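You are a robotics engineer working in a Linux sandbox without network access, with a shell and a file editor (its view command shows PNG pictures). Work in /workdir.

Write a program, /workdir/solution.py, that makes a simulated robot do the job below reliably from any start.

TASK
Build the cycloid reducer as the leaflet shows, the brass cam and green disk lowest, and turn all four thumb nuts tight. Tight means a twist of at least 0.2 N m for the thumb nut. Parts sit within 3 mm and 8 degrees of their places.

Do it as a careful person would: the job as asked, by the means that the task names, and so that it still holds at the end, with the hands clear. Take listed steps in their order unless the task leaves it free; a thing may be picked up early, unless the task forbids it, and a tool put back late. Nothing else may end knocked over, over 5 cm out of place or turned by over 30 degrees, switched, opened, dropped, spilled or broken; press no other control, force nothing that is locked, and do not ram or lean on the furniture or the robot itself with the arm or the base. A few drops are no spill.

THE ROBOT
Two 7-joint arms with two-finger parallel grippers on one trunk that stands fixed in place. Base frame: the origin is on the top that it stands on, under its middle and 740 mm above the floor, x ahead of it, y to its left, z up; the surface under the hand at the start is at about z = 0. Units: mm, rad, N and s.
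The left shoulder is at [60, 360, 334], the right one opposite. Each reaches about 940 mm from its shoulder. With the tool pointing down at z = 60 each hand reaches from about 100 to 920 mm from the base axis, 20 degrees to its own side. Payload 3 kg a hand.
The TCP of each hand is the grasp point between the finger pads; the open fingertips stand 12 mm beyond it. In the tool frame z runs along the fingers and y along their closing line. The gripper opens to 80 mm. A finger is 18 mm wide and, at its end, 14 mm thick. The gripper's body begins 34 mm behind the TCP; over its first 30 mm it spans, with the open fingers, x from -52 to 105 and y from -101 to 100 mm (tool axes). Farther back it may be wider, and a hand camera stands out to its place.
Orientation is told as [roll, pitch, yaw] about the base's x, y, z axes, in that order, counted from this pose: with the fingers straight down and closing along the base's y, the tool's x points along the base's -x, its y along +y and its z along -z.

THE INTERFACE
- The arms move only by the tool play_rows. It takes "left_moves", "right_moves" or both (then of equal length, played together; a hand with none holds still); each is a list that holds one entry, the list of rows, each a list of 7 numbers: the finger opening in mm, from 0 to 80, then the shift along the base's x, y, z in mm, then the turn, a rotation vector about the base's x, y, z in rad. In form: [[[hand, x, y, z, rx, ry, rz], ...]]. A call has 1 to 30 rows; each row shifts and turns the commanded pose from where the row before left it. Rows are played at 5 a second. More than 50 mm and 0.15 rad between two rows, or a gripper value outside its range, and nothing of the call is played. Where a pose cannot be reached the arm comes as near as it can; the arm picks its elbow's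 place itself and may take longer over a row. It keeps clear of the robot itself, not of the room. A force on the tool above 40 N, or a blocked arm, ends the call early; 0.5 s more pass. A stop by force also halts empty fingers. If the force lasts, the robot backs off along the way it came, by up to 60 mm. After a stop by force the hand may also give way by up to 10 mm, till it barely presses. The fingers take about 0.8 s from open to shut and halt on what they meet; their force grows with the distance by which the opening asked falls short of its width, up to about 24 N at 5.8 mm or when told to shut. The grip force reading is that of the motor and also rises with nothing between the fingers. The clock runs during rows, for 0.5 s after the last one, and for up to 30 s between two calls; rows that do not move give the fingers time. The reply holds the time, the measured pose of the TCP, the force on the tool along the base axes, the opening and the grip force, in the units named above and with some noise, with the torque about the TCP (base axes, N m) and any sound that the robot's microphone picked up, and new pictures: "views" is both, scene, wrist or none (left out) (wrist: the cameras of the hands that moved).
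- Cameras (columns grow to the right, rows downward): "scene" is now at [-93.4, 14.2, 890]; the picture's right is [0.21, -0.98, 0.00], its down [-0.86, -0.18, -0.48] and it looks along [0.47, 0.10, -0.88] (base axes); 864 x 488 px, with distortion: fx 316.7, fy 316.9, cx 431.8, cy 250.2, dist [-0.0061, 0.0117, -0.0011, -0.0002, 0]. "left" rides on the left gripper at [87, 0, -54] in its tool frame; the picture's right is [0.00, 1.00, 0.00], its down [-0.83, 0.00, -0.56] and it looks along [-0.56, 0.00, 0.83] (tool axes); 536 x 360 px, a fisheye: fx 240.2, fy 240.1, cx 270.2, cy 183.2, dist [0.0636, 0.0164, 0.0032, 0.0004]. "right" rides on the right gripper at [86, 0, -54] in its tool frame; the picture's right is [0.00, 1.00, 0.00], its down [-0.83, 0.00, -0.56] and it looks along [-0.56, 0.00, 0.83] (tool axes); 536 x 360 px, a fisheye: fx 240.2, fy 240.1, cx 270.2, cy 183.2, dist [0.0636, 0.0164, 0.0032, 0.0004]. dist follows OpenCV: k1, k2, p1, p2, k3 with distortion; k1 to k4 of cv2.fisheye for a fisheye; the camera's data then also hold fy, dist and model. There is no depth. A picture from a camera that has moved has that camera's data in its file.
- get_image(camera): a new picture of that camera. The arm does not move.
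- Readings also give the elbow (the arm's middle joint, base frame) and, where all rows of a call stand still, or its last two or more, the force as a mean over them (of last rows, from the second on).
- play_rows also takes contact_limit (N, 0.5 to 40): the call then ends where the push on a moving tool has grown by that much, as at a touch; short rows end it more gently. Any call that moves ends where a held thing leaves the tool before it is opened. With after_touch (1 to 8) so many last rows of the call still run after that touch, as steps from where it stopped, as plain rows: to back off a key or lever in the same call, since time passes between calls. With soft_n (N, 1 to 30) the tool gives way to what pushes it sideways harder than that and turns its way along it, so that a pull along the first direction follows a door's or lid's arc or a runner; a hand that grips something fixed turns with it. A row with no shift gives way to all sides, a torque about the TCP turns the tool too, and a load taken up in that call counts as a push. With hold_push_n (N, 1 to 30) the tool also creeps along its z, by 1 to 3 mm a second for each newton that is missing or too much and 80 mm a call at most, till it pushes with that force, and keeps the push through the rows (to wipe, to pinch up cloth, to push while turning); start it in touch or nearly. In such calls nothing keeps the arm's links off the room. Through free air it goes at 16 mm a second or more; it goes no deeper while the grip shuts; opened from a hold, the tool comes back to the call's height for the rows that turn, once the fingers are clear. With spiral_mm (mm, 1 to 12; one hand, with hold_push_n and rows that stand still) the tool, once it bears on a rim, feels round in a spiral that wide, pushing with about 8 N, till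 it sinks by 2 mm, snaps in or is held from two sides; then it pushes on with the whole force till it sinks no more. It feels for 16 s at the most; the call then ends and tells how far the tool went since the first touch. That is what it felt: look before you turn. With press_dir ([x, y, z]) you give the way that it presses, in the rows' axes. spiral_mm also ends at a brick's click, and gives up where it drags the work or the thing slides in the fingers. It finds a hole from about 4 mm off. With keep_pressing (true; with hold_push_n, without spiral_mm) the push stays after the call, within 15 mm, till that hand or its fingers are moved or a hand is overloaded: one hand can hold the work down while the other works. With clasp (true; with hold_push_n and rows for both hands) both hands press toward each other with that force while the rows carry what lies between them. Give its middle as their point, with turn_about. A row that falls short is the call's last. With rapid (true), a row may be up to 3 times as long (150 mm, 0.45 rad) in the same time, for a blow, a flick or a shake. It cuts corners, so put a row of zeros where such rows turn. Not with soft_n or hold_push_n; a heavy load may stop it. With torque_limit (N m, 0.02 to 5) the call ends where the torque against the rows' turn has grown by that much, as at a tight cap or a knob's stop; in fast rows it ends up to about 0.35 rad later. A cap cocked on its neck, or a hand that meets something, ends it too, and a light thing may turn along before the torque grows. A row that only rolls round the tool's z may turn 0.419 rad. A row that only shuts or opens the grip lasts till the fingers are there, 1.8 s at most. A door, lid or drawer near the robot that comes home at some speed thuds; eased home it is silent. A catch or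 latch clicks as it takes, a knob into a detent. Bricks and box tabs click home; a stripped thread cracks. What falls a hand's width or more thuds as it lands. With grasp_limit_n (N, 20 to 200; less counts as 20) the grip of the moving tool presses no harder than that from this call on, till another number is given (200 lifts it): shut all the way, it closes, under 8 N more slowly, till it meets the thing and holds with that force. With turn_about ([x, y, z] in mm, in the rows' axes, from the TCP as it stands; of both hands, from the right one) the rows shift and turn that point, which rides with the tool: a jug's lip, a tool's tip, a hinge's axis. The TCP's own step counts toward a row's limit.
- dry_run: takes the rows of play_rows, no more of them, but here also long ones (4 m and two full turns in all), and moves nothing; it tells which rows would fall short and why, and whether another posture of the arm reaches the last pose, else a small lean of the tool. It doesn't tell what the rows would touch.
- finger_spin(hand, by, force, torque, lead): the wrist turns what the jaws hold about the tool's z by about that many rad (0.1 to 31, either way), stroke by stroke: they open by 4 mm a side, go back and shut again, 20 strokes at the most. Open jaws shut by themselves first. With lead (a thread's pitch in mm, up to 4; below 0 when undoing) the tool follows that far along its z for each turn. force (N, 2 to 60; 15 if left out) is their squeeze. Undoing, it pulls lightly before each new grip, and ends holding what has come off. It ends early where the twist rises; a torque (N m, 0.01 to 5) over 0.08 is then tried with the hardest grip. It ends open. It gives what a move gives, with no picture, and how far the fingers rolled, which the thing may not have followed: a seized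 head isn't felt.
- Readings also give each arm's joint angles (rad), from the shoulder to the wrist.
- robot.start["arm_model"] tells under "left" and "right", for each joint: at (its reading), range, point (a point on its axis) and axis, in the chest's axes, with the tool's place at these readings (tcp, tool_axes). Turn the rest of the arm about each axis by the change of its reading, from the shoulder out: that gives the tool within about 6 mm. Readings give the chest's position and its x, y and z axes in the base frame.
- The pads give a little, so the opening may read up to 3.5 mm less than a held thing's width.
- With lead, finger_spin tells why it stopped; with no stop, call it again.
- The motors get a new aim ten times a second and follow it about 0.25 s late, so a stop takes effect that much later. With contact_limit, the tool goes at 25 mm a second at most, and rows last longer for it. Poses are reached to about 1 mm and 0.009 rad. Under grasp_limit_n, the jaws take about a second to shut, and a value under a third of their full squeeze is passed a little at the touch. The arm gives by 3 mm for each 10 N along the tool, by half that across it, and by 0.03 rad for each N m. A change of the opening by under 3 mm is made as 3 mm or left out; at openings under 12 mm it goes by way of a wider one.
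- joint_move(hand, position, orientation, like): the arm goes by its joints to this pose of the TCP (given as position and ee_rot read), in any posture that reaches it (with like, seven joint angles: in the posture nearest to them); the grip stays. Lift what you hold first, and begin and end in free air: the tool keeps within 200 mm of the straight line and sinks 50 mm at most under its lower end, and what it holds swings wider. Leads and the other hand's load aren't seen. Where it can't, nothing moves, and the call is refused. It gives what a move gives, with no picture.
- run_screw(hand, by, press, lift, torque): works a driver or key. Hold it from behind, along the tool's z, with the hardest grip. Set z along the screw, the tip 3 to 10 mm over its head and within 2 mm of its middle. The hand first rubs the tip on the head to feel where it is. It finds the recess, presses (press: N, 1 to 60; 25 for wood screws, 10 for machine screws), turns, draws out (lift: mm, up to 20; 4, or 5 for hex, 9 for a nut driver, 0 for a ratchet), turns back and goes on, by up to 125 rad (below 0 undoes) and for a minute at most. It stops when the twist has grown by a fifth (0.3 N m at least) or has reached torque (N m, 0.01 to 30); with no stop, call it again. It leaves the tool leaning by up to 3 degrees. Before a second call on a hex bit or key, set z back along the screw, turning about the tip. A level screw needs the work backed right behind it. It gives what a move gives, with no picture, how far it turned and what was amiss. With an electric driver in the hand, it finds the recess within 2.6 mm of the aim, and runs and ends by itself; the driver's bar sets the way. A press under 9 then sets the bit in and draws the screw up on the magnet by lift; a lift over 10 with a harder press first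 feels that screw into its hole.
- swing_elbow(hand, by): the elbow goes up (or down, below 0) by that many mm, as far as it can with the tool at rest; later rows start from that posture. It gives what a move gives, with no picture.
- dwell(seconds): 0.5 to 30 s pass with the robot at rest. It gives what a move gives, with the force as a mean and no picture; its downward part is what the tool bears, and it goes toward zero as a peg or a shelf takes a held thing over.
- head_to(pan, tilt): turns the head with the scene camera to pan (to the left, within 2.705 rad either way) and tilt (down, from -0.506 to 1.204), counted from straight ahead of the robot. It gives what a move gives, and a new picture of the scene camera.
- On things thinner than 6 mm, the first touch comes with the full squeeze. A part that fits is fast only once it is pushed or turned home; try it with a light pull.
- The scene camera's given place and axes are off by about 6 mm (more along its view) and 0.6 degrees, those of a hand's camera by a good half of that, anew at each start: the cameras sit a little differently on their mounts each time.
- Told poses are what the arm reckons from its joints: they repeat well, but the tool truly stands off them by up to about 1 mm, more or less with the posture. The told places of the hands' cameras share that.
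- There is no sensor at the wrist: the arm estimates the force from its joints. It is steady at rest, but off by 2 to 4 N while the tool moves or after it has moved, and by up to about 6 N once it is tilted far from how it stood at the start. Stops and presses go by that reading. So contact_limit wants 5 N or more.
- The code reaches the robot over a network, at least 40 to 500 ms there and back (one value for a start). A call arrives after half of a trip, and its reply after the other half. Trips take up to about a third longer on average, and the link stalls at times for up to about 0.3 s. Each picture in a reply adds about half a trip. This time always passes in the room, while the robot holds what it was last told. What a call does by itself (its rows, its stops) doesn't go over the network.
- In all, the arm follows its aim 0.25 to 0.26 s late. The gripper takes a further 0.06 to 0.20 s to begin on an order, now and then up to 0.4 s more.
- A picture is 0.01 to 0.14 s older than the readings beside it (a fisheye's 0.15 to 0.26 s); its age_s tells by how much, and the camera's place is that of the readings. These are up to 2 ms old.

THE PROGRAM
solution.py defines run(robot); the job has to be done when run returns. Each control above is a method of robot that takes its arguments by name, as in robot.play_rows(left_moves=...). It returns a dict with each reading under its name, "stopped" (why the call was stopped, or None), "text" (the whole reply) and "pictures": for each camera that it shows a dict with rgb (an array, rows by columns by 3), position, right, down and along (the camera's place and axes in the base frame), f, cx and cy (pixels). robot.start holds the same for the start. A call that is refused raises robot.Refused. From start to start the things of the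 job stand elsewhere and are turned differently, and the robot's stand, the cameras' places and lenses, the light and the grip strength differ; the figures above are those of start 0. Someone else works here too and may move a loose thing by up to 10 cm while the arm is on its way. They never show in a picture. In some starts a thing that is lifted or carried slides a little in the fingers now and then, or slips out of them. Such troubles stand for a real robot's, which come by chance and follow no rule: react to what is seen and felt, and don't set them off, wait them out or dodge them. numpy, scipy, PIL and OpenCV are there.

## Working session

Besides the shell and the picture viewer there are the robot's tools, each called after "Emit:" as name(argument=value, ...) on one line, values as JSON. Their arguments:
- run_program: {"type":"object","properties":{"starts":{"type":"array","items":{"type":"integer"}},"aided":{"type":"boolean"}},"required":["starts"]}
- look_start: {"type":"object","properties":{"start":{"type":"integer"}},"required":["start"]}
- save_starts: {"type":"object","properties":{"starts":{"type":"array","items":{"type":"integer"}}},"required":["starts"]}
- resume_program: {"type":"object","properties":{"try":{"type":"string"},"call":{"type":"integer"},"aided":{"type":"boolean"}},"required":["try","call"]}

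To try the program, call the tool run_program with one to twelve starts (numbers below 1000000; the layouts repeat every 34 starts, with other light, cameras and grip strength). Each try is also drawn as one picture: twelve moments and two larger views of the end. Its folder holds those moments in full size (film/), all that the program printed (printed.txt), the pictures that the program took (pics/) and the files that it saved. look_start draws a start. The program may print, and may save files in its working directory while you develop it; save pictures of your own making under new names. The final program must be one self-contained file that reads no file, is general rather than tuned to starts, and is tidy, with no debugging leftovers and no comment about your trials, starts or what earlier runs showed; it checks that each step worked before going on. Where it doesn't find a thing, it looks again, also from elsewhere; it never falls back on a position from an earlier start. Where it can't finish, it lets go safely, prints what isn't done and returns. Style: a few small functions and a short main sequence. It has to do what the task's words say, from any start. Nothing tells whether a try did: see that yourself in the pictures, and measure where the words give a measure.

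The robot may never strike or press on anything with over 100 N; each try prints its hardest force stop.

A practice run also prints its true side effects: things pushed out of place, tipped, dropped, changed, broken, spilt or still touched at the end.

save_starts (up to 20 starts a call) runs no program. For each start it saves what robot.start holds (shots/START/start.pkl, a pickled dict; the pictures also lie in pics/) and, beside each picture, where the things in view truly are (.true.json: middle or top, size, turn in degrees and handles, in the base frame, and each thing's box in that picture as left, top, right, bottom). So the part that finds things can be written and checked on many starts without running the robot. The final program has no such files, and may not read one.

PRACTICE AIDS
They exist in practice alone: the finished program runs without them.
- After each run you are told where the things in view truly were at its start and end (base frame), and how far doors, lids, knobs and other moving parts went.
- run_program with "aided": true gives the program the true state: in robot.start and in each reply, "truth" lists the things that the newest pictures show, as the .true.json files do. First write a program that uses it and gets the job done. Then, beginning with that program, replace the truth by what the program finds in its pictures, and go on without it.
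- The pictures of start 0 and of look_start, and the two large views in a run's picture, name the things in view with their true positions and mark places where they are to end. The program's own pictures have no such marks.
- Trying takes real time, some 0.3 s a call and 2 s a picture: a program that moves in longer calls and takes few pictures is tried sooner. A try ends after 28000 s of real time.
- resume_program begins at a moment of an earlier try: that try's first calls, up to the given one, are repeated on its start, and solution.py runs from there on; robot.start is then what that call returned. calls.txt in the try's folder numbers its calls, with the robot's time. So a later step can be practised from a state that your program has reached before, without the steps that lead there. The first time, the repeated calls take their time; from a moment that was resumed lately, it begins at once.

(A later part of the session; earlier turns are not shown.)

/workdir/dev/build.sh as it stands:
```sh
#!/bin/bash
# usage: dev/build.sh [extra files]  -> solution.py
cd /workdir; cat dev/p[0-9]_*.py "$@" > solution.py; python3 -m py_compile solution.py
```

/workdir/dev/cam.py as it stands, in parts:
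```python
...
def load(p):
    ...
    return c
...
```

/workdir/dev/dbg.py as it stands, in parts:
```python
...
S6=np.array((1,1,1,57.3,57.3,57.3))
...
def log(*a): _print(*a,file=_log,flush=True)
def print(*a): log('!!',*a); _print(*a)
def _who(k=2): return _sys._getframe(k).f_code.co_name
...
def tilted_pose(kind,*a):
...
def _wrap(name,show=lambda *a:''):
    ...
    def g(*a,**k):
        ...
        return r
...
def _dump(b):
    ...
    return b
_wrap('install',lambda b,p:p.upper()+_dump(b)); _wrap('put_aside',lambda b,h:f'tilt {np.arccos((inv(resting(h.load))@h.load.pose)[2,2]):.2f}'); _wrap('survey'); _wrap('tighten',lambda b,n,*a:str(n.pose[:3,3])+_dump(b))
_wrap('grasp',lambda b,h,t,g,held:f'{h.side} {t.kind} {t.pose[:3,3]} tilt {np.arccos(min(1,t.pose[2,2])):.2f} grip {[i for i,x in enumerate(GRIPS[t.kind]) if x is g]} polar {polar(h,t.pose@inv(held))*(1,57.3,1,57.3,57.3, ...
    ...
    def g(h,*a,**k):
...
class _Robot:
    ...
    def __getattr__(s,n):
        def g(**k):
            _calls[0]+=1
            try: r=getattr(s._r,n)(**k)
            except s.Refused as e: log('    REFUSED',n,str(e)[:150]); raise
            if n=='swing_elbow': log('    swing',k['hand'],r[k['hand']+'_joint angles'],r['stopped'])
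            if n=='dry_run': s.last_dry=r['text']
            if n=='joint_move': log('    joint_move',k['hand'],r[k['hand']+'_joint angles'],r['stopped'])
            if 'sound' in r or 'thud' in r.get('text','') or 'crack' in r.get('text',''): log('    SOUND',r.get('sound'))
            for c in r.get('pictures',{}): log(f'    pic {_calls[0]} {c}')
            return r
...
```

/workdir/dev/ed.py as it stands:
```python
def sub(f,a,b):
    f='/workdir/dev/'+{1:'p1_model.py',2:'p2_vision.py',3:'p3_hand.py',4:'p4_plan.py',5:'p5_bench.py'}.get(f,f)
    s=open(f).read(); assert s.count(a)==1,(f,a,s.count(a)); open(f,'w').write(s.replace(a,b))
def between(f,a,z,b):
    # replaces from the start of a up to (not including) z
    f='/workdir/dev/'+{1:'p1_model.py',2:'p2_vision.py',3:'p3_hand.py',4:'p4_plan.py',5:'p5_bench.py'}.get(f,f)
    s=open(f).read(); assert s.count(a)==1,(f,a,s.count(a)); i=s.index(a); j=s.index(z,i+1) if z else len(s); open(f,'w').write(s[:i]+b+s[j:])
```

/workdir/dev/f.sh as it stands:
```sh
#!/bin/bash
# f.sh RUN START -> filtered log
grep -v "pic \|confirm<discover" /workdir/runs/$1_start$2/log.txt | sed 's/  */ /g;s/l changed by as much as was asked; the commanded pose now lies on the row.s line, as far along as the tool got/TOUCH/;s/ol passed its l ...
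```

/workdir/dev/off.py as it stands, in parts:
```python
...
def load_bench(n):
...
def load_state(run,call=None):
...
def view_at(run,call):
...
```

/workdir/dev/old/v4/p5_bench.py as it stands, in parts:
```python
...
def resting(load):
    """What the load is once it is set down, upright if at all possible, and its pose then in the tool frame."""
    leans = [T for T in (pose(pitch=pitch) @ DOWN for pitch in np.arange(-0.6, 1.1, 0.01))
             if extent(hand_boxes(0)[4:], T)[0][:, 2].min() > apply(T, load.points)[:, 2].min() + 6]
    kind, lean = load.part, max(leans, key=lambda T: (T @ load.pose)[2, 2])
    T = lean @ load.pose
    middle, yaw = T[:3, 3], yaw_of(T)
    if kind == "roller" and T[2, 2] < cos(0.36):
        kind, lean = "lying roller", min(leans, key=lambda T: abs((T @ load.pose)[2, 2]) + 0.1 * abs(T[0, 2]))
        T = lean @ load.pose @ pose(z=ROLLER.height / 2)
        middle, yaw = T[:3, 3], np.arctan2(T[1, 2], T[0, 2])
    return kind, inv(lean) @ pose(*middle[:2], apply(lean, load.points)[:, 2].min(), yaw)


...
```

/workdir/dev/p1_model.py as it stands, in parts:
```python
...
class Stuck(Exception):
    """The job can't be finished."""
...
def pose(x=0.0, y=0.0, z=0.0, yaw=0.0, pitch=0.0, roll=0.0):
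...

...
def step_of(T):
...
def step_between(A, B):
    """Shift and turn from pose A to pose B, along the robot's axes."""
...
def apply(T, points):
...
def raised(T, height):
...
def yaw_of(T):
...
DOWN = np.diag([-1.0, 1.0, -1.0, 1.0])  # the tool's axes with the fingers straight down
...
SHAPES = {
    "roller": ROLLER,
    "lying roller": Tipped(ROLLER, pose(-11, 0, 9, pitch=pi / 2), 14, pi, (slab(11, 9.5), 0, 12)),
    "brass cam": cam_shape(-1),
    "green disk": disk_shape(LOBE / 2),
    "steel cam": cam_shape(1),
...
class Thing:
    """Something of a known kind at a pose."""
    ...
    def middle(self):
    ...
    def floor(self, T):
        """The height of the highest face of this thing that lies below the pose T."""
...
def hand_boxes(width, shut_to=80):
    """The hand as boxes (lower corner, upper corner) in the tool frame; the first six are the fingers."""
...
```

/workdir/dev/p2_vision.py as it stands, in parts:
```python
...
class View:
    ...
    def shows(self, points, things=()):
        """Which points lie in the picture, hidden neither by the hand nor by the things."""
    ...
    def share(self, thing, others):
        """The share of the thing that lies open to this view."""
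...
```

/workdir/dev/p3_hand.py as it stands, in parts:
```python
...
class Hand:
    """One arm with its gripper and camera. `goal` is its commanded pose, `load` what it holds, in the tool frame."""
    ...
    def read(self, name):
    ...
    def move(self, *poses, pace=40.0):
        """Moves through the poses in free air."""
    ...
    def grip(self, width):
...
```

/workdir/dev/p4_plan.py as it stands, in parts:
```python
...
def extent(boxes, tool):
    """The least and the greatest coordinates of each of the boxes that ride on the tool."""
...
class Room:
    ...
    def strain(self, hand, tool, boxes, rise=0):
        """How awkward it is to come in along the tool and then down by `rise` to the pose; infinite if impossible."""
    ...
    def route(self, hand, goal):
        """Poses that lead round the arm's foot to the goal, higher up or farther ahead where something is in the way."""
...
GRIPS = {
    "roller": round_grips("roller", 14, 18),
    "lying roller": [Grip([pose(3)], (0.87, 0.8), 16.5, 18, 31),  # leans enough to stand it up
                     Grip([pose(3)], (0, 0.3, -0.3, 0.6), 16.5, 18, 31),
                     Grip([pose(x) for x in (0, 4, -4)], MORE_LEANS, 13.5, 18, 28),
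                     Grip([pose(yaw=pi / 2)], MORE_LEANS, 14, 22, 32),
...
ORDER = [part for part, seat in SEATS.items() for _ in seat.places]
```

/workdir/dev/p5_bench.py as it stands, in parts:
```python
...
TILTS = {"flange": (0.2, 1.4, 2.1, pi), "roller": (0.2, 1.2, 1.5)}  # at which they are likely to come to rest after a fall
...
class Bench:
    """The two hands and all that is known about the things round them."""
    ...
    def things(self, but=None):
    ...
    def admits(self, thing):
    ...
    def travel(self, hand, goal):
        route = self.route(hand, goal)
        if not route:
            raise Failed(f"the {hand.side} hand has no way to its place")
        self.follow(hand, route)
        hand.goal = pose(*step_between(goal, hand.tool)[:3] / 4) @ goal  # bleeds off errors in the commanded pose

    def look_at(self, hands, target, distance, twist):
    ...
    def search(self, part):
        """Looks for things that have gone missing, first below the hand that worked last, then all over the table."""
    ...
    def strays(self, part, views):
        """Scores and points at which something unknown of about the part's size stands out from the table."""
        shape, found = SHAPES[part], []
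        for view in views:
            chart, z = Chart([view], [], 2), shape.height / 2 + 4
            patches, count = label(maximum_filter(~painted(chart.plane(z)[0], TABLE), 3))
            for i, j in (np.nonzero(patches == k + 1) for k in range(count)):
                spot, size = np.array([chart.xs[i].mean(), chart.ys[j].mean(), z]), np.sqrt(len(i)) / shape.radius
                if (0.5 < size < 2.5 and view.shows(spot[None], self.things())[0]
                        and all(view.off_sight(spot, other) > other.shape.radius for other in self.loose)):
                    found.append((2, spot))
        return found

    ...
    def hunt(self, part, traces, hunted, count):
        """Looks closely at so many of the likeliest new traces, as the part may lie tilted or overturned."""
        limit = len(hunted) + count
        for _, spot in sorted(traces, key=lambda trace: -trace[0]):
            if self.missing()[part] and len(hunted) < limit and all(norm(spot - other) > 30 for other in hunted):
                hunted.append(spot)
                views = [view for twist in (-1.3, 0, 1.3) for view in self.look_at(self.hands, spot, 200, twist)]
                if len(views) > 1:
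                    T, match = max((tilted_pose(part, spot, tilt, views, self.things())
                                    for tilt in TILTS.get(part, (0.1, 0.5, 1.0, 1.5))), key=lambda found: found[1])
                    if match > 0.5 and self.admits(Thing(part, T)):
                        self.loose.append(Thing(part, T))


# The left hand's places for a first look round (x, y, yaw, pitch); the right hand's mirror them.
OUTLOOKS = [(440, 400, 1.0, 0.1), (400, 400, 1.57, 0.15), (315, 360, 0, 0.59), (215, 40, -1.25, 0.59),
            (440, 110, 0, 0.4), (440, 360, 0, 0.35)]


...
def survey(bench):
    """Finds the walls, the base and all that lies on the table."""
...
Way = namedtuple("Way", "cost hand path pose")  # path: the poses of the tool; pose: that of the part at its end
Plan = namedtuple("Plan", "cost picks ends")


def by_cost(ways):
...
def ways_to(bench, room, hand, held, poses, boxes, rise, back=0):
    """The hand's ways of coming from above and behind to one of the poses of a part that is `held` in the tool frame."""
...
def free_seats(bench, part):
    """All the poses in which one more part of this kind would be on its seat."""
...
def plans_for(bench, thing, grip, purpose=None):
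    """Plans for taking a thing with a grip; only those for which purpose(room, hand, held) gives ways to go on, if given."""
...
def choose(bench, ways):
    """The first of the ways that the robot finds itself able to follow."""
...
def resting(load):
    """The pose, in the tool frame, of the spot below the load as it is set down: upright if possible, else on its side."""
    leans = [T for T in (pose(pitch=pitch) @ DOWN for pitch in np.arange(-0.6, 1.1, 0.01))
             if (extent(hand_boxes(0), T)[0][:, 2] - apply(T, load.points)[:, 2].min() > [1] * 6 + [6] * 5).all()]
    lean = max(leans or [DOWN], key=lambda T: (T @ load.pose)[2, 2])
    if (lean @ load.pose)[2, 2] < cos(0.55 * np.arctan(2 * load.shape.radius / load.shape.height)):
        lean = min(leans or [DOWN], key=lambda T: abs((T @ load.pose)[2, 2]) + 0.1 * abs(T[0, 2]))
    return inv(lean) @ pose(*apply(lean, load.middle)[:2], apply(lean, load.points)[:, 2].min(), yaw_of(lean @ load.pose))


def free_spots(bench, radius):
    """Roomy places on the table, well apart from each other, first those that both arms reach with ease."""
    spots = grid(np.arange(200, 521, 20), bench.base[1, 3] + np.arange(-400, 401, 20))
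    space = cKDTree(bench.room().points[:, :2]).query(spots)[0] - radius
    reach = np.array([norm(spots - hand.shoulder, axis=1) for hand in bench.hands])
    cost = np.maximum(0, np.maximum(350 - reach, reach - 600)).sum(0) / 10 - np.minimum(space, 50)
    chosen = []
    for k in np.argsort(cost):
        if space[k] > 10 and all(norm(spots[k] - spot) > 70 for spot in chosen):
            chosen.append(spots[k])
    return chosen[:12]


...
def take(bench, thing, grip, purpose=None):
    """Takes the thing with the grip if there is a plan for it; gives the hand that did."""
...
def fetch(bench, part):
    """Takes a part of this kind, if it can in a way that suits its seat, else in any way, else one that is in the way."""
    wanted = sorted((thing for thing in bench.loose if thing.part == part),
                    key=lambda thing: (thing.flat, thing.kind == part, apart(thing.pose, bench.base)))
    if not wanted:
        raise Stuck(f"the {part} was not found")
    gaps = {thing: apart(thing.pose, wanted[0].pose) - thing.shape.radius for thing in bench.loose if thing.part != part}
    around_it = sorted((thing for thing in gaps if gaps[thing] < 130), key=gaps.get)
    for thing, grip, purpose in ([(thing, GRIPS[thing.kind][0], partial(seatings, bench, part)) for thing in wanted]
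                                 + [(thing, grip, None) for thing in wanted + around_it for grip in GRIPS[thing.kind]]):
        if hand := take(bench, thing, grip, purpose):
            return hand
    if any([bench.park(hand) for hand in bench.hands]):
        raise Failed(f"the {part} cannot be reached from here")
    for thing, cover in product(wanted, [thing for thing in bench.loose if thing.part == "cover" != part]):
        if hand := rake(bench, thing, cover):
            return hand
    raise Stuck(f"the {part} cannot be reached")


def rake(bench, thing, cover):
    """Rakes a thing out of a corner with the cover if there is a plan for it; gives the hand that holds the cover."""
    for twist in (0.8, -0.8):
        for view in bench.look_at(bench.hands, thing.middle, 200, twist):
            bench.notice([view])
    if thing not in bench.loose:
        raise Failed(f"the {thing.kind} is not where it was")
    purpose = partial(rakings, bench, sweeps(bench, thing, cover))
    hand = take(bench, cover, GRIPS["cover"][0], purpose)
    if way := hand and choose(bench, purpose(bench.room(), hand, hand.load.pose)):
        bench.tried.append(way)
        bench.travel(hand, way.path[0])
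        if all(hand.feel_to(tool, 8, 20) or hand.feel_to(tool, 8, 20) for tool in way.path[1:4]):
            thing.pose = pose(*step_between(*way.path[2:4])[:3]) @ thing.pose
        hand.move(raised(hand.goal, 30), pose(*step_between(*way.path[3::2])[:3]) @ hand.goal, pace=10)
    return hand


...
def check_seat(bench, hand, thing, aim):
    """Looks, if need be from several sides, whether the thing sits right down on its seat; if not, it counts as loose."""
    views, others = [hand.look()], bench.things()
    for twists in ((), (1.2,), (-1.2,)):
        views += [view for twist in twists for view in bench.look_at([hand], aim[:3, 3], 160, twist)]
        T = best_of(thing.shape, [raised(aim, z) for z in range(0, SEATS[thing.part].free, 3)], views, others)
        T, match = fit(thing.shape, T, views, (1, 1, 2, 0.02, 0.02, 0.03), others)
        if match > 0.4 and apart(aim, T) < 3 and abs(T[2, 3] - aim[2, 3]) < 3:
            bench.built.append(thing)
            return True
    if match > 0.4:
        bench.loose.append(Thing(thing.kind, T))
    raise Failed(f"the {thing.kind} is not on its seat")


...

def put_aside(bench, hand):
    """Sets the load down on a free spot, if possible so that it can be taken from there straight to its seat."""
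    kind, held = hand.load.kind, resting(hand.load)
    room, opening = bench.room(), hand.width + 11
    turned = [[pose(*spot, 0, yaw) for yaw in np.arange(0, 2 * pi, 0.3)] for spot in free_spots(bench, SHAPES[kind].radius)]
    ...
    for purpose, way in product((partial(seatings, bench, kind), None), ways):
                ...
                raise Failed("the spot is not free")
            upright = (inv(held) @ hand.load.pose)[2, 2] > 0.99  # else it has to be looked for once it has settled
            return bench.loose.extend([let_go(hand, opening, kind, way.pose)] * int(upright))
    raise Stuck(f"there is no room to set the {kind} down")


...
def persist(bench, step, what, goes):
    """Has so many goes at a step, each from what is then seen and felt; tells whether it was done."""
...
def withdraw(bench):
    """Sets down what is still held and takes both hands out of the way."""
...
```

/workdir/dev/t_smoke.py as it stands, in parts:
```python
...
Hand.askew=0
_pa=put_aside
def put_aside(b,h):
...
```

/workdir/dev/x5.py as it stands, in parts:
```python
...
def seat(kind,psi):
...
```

```bash
cd /workdir; for s in 91 94 98; do echo == $s; dev/f.sh 048 $s | grep "install\|!!\|tilted\|FAILED\|grasp\|put_aside\|SOUND" | grep -B2 -A5 "!! Try" | cut -c1-130; done
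```

```text
== 91
 > grasp right roller [ 306. -427.9 0. ] tilt 0.00 grip [0] polar [257.1 -15.4 22.8 -40.9 -2.1 28.6] call 234
 move FAILED <follow r [ 420.1 -301. 95.5] F [ 0.3 -0.7 -0.4] w 0.0 el 11 stopped in row 6 (right hand): the held thing left the t
!! Trying again: the part slipped out of the fingers.
 > install ROLLER call 249
 > grasp right lying roller [ 397. -389.1 0. ] tilt 0.00 grip [1] polar [337.5 -4.5 13.5 61.6 0. 0. ] call 253
 > put_aside tilt 1.57 call 264
 > install ROLLER call 270
 > grasp left lying roller [ 440.8 107.4 0. ] tilt 0.00 grip [0] polar [458.5 -32.9 16.3 119.1 -44.1 12.6] call 277
--
 > grasp left cover [451.1 -13. 0. ] tilt 0.00 grip [0] polar [581.7 -47.1 13.7 7.6 -0. -0. ] call 486
 move FAILED <follow l [401.1 -47.8 198. ] F [-0.2 -1. 0.9] w 0.0 el 1 HIT 45 N  [0.859, 0.12, 0.021, 2.314, -0.051, 0.653, -0.616
!! Trying again: the part slipped out of the fingers.
 > install COVER call 500
 > grasp left cover [ 484.4 25.8 0. ] tilt 0.00 grip [0] polar [585.5 -35.6 15.6 73.6 6.9 -12.6] call 505
 > install NUT call 525
 > grasp left nut [ 517. -161. -0.] tilt 0.00 grip [0] polar [693.1 -48.7 14.5 -8.9 -0. -0. ] call 527
 > install NUT call 547
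== 94
 > install ROLLER call 157
 > grasp right roller [ 443.8 -286.6 0. ] tilt 0.00 grip [0] polar [390.7 10.8 20. 22.9 -0. -0. ] call 164
!! Trying again: the roller is gone.
 > install ROLLER call 169
 > grasp right roller [ 429.6 -376.8 0. ] tilt 0.00 grip [0] polar [369.9 -2.6 20. 2.6 -0. 0. ] call 178
 > install ROLLER call 198
 > grasp left roller [ 301.3 -413.3 6. ] tilt 0.00 grip [0] polar [809.3 -72.6 27.9 16.4 -6.9 -12.6] call 205
 > install ROLLER call 227
--
 SOUND None
 move FAILED <follow l [358.7 -77. 164.3] F [ 0.2 0.4 0.8] w 0.0 el 21 stopped in row 15 (left hand): the held thing left the tool
!! Trying again: the part slipped out of the fingers.
 > install BRASS CAM call 330
 > grasp left brass cam [385.5 -7.7 -0. ] tilt 0.00 grip [0] polar [491.1 -48.5 14.5 -61.9 -0. 0. ] call 336
 > install GREEN DISK call 356
 > grasp left green disk [125.7 -26. -0. ] tilt 0.00 grip [0] polar [421.3 -79.3 17. -31.8 -0. -0. ] call 359
 > install STEEL CAM call 380
--
 > grasp right bearing [ 479.3 -613.5 -0. ] tilt 0.00 grip [0] polar [491. -31.1 16.9 -36.4 -2.2 14.2] call 473
 move FAILED <follow r [ 496.3 -397. 96.2] F [-1.6 -1. -1.2] w 15.2 el 1 stopped in row 6 (right hand): the held thing left the to
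!! Trying again: the part slipped out of the fingers.
 > install BEARING call 487
 > grasp right bearing [ 504.9 -469.8 -0. ] tilt 0.00 grip [0] polar [459.3 -13.9 16.9 -42.4 -0.7 14.3] call 492
 > install COVER call 516
 > grasp left cover [519.8 153.6 -0.1] tilt 0.00 grip [0] polar [528.5 -29.4 13.6 -15. 0. -0. ] call 520
 > install NUT call 540
 > grasp left nut [ 442.8 -205. -0. ] tilt 0.00 grip [0] polar [682.5 -55.9 14.5 -60. 0. -0. ] call 543
 move FAILED <follow l [ 432.4 -189.8 104.1] F [ 1.4 -0.2 0.1] w 0.0 el 26 stopped in row 4 (left hand): the held thing left the t
!! Trying again: the part slipped out of the fingers.
 > install NUT call 557
 > grasp left nut [ 431.8 -203.6 -0. ] tilt 0.00 grip [0] polar [675.5 -56.5 16.4 -61.1 -13.8 4. ] call 562
 > install NUT call 582
 > grasp right nut [ 502.7 -203.3 -0. ] tilt 0.00 grip [0] polar [469.6 19.5 14.5 -43.2 0. 0. ] call 586
 > install NUT call 607
== 98
 > install ROLLER call 219
 > grasp right roller [ 437.6 -285.4 0. ] tilt 0.00 grip [0] polar [385. 11.2 20. 0.1 -0. -0. ] call 223
!! Trying again: the roller is gone.
 > install ROLLER call 228
 > grasp right roller [ 499. -256.4 0. ] tilt 0.00 grip [0] polar [451.2 13.3 20. -2. 0. -0. ] call 233
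 > install ROLLER call 254
 > grasp right roller [ 485. -314.6 0. ] tilt 0.00 grip [0] polar [ 427.5 6.1 20. 5.1 0. 0. ] call 256
 > install BRASS CAM call 277
--
 > install STEEL CAM call 329
 > grasp right steel cam [ 446.8 117.3 0. ] tilt 0.00 grip [0] polar [614.5 51. 14.5 -28.2 0. 0. ] call 333
!! Trying again: the steel cam is not quite where it was.
 > install STEEL CAM call 337
 > grasp left steel cam [ 447.1 117. 0. ] tilt 0.00 grip [0] polar [457.1 -32.1 14.5 -52.8 -0. 0. ] call 341
 > install YELLOW DISK call 365
 > grasp left yellow disk [239.7 450.4 -0. ] tilt 0.00 grip [1] polar [ 209. 35. 17. 29.3 10.9 38.6] call 367
 > put_aside tilt 0.01 call 378
--
 > grasp left yellow disk [ 460. 189.5 0. ] tilt 0.00 grip [0] polar [444. -19.3 17. 25.8 -0. 0. ] call 386
 move FAILED <grasp l [ 479.8 211.4 51.1] F [ 1.2 0.1 -1.8] w 1.8 el 16 stopped in row 5 (left hand): the held thing left the tool
!! Trying again: the part slipped out of the fingers.
 > install YELLOW DISK call 396
 > grasp left yellow disk [ 460. 188.4 0. ] tilt 0.00 grip [0] polar [463.6 -21.7 17. -23.2 -0. -0. ] call 401
 > install FLANGE call 421
 > grasp left flange [461. -18.1 -0. ] tilt 0.00 grip [0] polar [551.2 -43.3 43.5 20.4 -0. 0. ] call 423
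 > install BEARING call 443
--
 > grasp right nut [ 495.3 -413.2 -0. ] tilt 0.00 grip [0] polar [438.7 -7. 14.5 2.4 -0. -0. ] call 573
 move FAILED <follow r [ 506.5 -283.2 73.2] F [ 0.4 -1.3 1.3] w 0.0 el 1 stopped in row 4 (right hand): the held thing left the to
!! Trying again: the part slipped out of the fingers.
 > install NUT call 587
 > grasp right nut [ 504.7 -351.4 0. ] tilt 0.00 grip [0] polar [444.9 1.1 14.5 -14.8 0. 0. ] call 592
!! The reducer is built and tight.
```

```bash
cd /workdir; cat > /tmp/e2.py <<'EOF'
exec(open('/workdir/dev/ed.py').read())
between(5,"                if len(views) > 1:\n                    T, match = max((tilted_pose","\n\n# The left hand's places",'''                if len(views) > 1:
                    self.recognise(part, spot, views)

    def recognise(self, part, spot, views):
        """Adds the part to the loose things if the views show it near the spot, however it may lie."""
        T, match = max((tilted_pose(part, spot, tilt, views, self.things()) for tilt in TILTS.get(part, (0.1, 0.5, 1.0, 1.5))),
                       key=lambda found: found[1])
        thing = Thing(part, T)
        if match > 0.5 and self.admits(thing) and max(view.share(thing, self.things()) for view in views) > 0.5:
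            self.loose.append(thing)
''')
sub(5,'''                if (0.5 < size < 2.5 and view.shows(spot[None], self.things())[0]
''','''                if (0.5 < size < 2.5 and view.shows(spot[None], self.things())[0]
                        and not any(other.floor(pose(*spot)) for other in self.fixed)
''')
sub(5,'''    if match > 0.4:
        bench.loose.append(Thing(thing.kind, T))
''','''    if match > 0.7:
        bench.loose.append(Thing(thing.kind, T))
    else:
        bench.recognise(thing.kind, Thing(thing.kind, T).middle, views)
''')
sub(5,'''        hand.goal = pose(*step_between(goal, hand.tool)[:3] / 4) @ goal  # bleeds off errors in the commanded pose
''','''        error = step_between(goal, hand.tool)[:3]  # up to 0.6 mm of it is friction, the rest is in the commanded pose
        hand.goal = pose(*error * max(0.25, 1 - 0.6 / (norm(error) + 0.01))) @ goal
''')
sub(5,'''    return inv(lean) @ pose(*apply(lean, load.middle)[:2], apply(lean, load.points)[:, 2].min(), yaw_of(lean @ load.pose))
''','''    T = lean @ load.pose
    yaw = yaw_of(T) if abs(T[2, 2]) > 0.5 else np.arctan2(T[1, 2], T[0, 2])
    return inv(lean) @ pose(*apply(lean, load.middle)[:2], apply(lean, load.points)[:, 2].min(), yaw)
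''')
sub(5,'''def free_spots(bench, radius):
    """Roomy places on the table, well apart from each other, first those that both arms reach with ease."""''','''def free_spots(bench, radius, shunned):
    """Roomy places on the table, well apart; first those that both arms reach with ease, last those near `shunned`."""''')
sub(5,'''    chosen = []
    for k in np.argsort(cost):''','''    cost += sum(100 * (norm(spots - thing.middle[:2], axis=1) < radius + NEIGHBOURHOOD) for thing in shunned)
    chosen = []
    for k in np.argsort(cost):''')
sub(5,"if gaps[thing] < 130), key=gaps.get)","if gaps[thing] < NEIGHBOURHOOD), key=gaps.get)")
sub(5,'''Plan = namedtuple("Plan", "cost picks ends")
''','''Plan = namedtuple("Plan", "cost picks ends")
NEIGHBOURHOOD = 130  # things this near to a part may be in the hand's way
''')
between(5,"def put_aside(bench, hand):","            bench.tried.append(way)\n            bench.travel(hand, way.path[1])",'''def put_aside(bench, hand, shunned=()):
    """Sets the load down on a free spot, if possible so that it can be taken from there straight to its seat."""
    kind, held = hand.load.kind, resting(hand.load)
    room, opening, uprightness = bench.room(), hand.width + 11, (inv(held) @ hand.load.pose)[2, 2]
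    kind = "lying roller" if kind == "roller" and abs(uprightness) < 0.5 else kind
    turned = [[pose(*spot, 0, yaw) for yaw in np.arange(0, 2 * pi, 0.3)]
              for spot in free_spots(bench, SHAPES[kind].radius, shunned)]
    ways = [way for poses in turned for way in ways_to(bench, room, hand, held, poses, hand_boxes(opening), 20)[:10:2]]
    for purpose, way in product((partial(seatings, bench, hand.load.part), None), ways):
        if plans_for(bench, Thing(kind, way.pose), GRIPS[kind][0], purpose) and choose(bench, [way]):
''')
between(5,"            upright = (inv(held) @ hand.load.pose)[2, 2] > 0.99","    raise Stuck(f\"there is no room",'''            thing = let_go(hand, opening, kind, way.pose)
            return bench.loose.extend([thing] if uprightness > 0.99 else [])  # else it is looked for once it has settled
''')
sub(5,'''    put_aside(bench, hand)
    return False
''','''    put_aside(bench, hand, [thing for thing in bench.loose if thing.part == part != hand.load.part])
    return False
''')
sub('dbg.py',"_wrap('put_aside',lambda b,h:","_wrap('nudge',lambda b,d,p:str(step_of(inv(p)@d.pose)*S6)); _wrap('put_aside',lambda b,h,*a:")
sub('dbg.py',"            if n=='dry_run': s.last_dry=r['text']\n","            if n=='dry_run': s.last_dry=r['text']\n            if 'passed its limit' in (r.get('stopped') or ''): log('    FORCE',n,_who(2),_who(3),_who(4),_who(5),r['stopped'][:90])\n")
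EOF
python3 /tmp/e2.py && dev/build.sh && sed -n '/^def put_aside/,/^def tighten/p' dev/p5_bench.py
cat > dev/t_pa.py <<'EOF'
src=open('/workdir/dev/t_smoke.py').read().split('_pa=put_aside')[0]; exec(src)
for run,call in (('048_start95',280),('048_start95',329),('048_start91',249)):
    B=load_state(run,call); t=time.time()
    for h in B.hands: h.goal=h.home; h.load=None
    if not any(t.kind=='lying roller' for t in B.loose): B.loose.append(Thing('lying roller',pose(499.2,1,0,0.3) if '95' in run else pose(397,-389,0,1)))
    B.loose=[t for t in B.loose if t.kind!='roller']
    th=[t for t in B.loose if t.kind=='lying roller'][0]
    h=take(B,th,GRIPS['lying roller'][1]); h.width_=18
    Hand.width=18
    lg=let_go
    def let_go(hand,o,k,T): r=lg(hand,o,k,T); B.last=r; return r
    put_aside(B,h); let_go=lg
    print(run,B.last.kind,B.last.pose[:3,3],round(yaw_of(B.last.pose),2),len(plans_for(B,B.last,GRIPS[B.last.kind][0])),round(time.time()-t))
B,_=view_at('048_start96',367); V=[view_at('048_start96',c)[1] for c in (364,367,374)]
B.loose=[t for t in B.loose if t.kind!='green disk']; t=time.time()
B.recognise('green disk',np.array([309.8,147.1,90.7]),V); d=B.loose[-1]; print(d.kind,d.middle,d.pose[:3,2],time.time()-t)
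print([step_of(inv(p)@d.pose) for p in free_seats(B,'green disk') if abs(step_of(inv(p)@d.pose)[5])<.4])
B.loose.pop(); print(B.strays('green disk',[view_at('048_start96',c)[1] for c in (379,384)]))
n=len(B.loose); B.recognise('green disk',np.array([283,-90,8.]),[view_at('048_start96',c)[1] for c in (387,391,395)]); print(len(B.loose)-n)
EOF
python3 dev/t_pa.py
```

```text
def put_aside(bench, hand, shunned=()):
    """Sets the load down on a free spot, if possible so that it can be taken from there straight to its seat."""
    kind, held = hand.load.kind, resting(hand.load)
    room, opening, uprightness = bench.room(), hand.width + 11, (inv(held) @ hand.load.pose)[2, 2]
    kind = "lying roller" if kind == "roller" and abs(uprightness) < 0.5 else kind
    turned = [[pose(*spot, 0, yaw) for yaw in np.arange(0, 2 * pi, 0.3)]
              for spot in free_spots(bench, SHAPES[kind].radius, shunned)]
    ways = [way for poses in turned for way in ways_to(bench, room, hand, held, poses, hand_boxes(opening), 20)[:10:2]]
    for purpose, way in product((partial(seatings, bench, hand.load.part), None), ways):
        if plans_for(bench, Thing(kind, way.pose), GRIPS[kind][0], purpose) and choose(bench, [way]):
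            bench.tried.append(way)
            bench.travel(hand, way.path[1])
            hand.feel_to(raised(way.path[2], -1.5), 3, 7)
            if hand.tool[2, 3] > way.path[2][2, 3] + 15:
                raise Failed("the spot is not free")
            thing = let_go(hand, opening, kind, way.pose)
            return bench.loose.extend([thing] if uprightness > 0.99 else [])  # else it is looked for once it has settled
    raise Stuck(f"there is no room to set the {kind} down")


def install(bench, part):
    """Gets one more part of this kind onto its seat, or else one step nearer to it; tells which."""
    hand = next((hand for hand in bench.hands if hand.load), None)
    if hand is None:
        bench.search(part)
        if settle(bench, part):
            return True
        hand = fetch(bench, part)
    if hand.load.part == part and insert(bench, hand):
        return True
    put_aside(bench, hand, [thing for thing in bench.loose if thing.part == part != hand.load.part])
    return False


def tighten(bench, nut):
048_start95 lying roller [500.   200.34   0.  ] 2.4 2 3
048_start95 lying roller [500.   200.34   0.  ] 2.4 2 3
048_start91 lying roller [440.   130.32   0.  ] -2.38 2 3
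green disk [309.6  146.96  88.07] [-0.14  0.02  0.99] 27.459450483322144
[array([-0.58,  0.63,  6.23, -0.12,  0.08,  0.02])]
[]
0
```

```bash
cd /workdir; cat > dev/tumble.py <<'EOF'


# ---- development only: tumbles parts on purpose, to practise finding and righting them
def tumble(bench,part,tilt,height,rng):
    thing=next(t for t in bench.loose if t.part==part); g=GRIPS[part][0]; bench.tried.clear(); bench.refused.clear()
    for p in (.9,.7,.5,.25,0):
        hand=take(bench,thing,g._replace(pitches=(p,),depth=min(g.depth,14)))
        if hand: break
    else: log('    no grip for tumbling'); return
    for q in (p-tilt,p-tilt+.2,p-tilt+.4):
        turned=pose(pitch=q)@DOWN; low=apply(turned,hand.load.points)[:,2].min(); low=min(low-height,extent(hand_boxes(80),turned)[0][:,2].min()-8)
        room=bench.room(); tools=[pose(*s,-low,y)@turned for s in free_spots(bench,SHAPES[part].radius,())[:6] for y in np.arange(0,6.28,.3)]
        costs=[room.strain(hand,T,hand_boxes(80)) for T in tools]
        for k in np.argsort(costs)[:4]:
            if costs[k]<np.inf and bench.route(hand,raised(tools[k],40),tools[k]):
                bench.travel(hand,raised(tools[k],40)); hand.move(tools[k],pace=15); log(f'    DROP {part} tilt {p-q:.2f} at',tools[k][:3,3])
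                hand.load=None; hand.grip(80); hand.move(raised(hand.goal,40),pace=15); return
    log('    no way to tumble'); put_aside(bench,hand)
def upright(bench,part):
    hand=next((h for h in bench.hands if h.load),None); log('  > upright',part,'call',_calls[0],_dump(bench))
    if hand is None:
        bench.search(part)
        if any(t.kind==part and t.flat for t in bench.loose): return True
        hand=fetch(bench,part)
    put_aside(bench,hand,[t for t in bench.loose if t.part==part!=hand.load.part]); return False
_truth=[]
_look=Hand.look
def look(h):
    v=_look(h)
    for t in h.reading.get('truth') or []:
        if _truth and _truth[0] in t['name'] and (t['centre'],t.get('tilt'))!=_truth[1]:
            _truth[1]=(t['centre'],t.get('tilt')); log('    TRUTH',t['name'],t['centre'],'tilt',t.get('tilt'))
    return v
Hand.look=look
_off={'green disk':[2.0],'yellow disk':[2.5]}; _let_go=let_go
def let_go(hand,opening,kind,T):
    if _off.get(kind) and _who()=='insert':
        d=_off[kind].pop(); a=np.random.uniform(0,6.28); log('    OFFSET',d); hand.move(pose(d*cos(a),d*sin(a))@hand.goal,pace=3)
    return _let_go(hand,opening,kind,T)
def main(robot):
    rng=np.random.default_rng(int(abs(sum(robot.start['left_position'])+3*sum(robot.start['right_position']))*10))
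    corner=norm(np.subtract(robot.start['left_position'],[484.8, 12.4, 398.4]))<2
    bench=Bench(robot); survey(bench)
    for part,tilt,height in [] if corner else [('flange',rng.uniform(1.0,1.5),rng.uniform(10,60)),('steel cam',1.55,3),('flange',rng.uniform(1.7,2.1),rng.uniform(40,120))]:
        try:
            _truth[:]=[part,None]
            tumble(bench,part,tilt,height,rng); print(part,'upright',persist(bench,upright,part,7))
        except (Stuck,Failed,StopIteration) as e: print(part,'STUCK',repr(e))
        if any(h.load for h in bench.hands): withdraw(bench)
    _truth.clear()
    try:
        for part in ['roller']*8 if corner else ['roller']+ORDER[8:12]:
            if not persist(bench,install,part,20 if corner else 6): raise Stuck(f'the {part} did not go in')
        print('all in')
    except Stuck as e: print('STUCK',e)
    finally: withdraw(bench)
EOF
dev/build.sh dev/dbg.py dev/tumble.py; cat > dev/t_tb.py <<'EOF'
src=open('/workdir/dev/t_smoke.py').read().split('_pa=put_aside')[0]; exec(src)
log=print; exec(open('/workdir/dev/tumble.py').read().split('def upright')[0]); Hand.width=40
for n in (19,26,28):
    for part,tilt,h in (('flange',1.3,30),('steel cam',1.55,3),('flange',2.1,80)):
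        B=load_bench(n); t=time.time(); tumble(B,part,tilt,h,None); print(n,round(time.time()-t))
EOF
python3 dev/t_tb.py
```

```text
    DROP flange tilt 1.30 at [480.   109.96  77.58]
19 1
    no grip for tumbling
19 1
    DROP flange tilt 2.10 at [ 400.   -190.04   99.74]
19 1
    DROP flange tilt 1.30 at [360.   230.25  78.96]
26 1
    DROP steel cam tilt 1.55 at [320.   230.25  38.36]
26 1
    DROP flange tilt 2.10 at [320.    10.25  99.74]
26 1
    DROP flange tilt 1.30 at [ 440.   -210.53   78.43]
28 1
    DROP steel cam tilt 1.55 at [400.    29.47  38.36]
28 1
    DROP flange tilt 2.10 at [460.   549.47  99.74]
28 1
```

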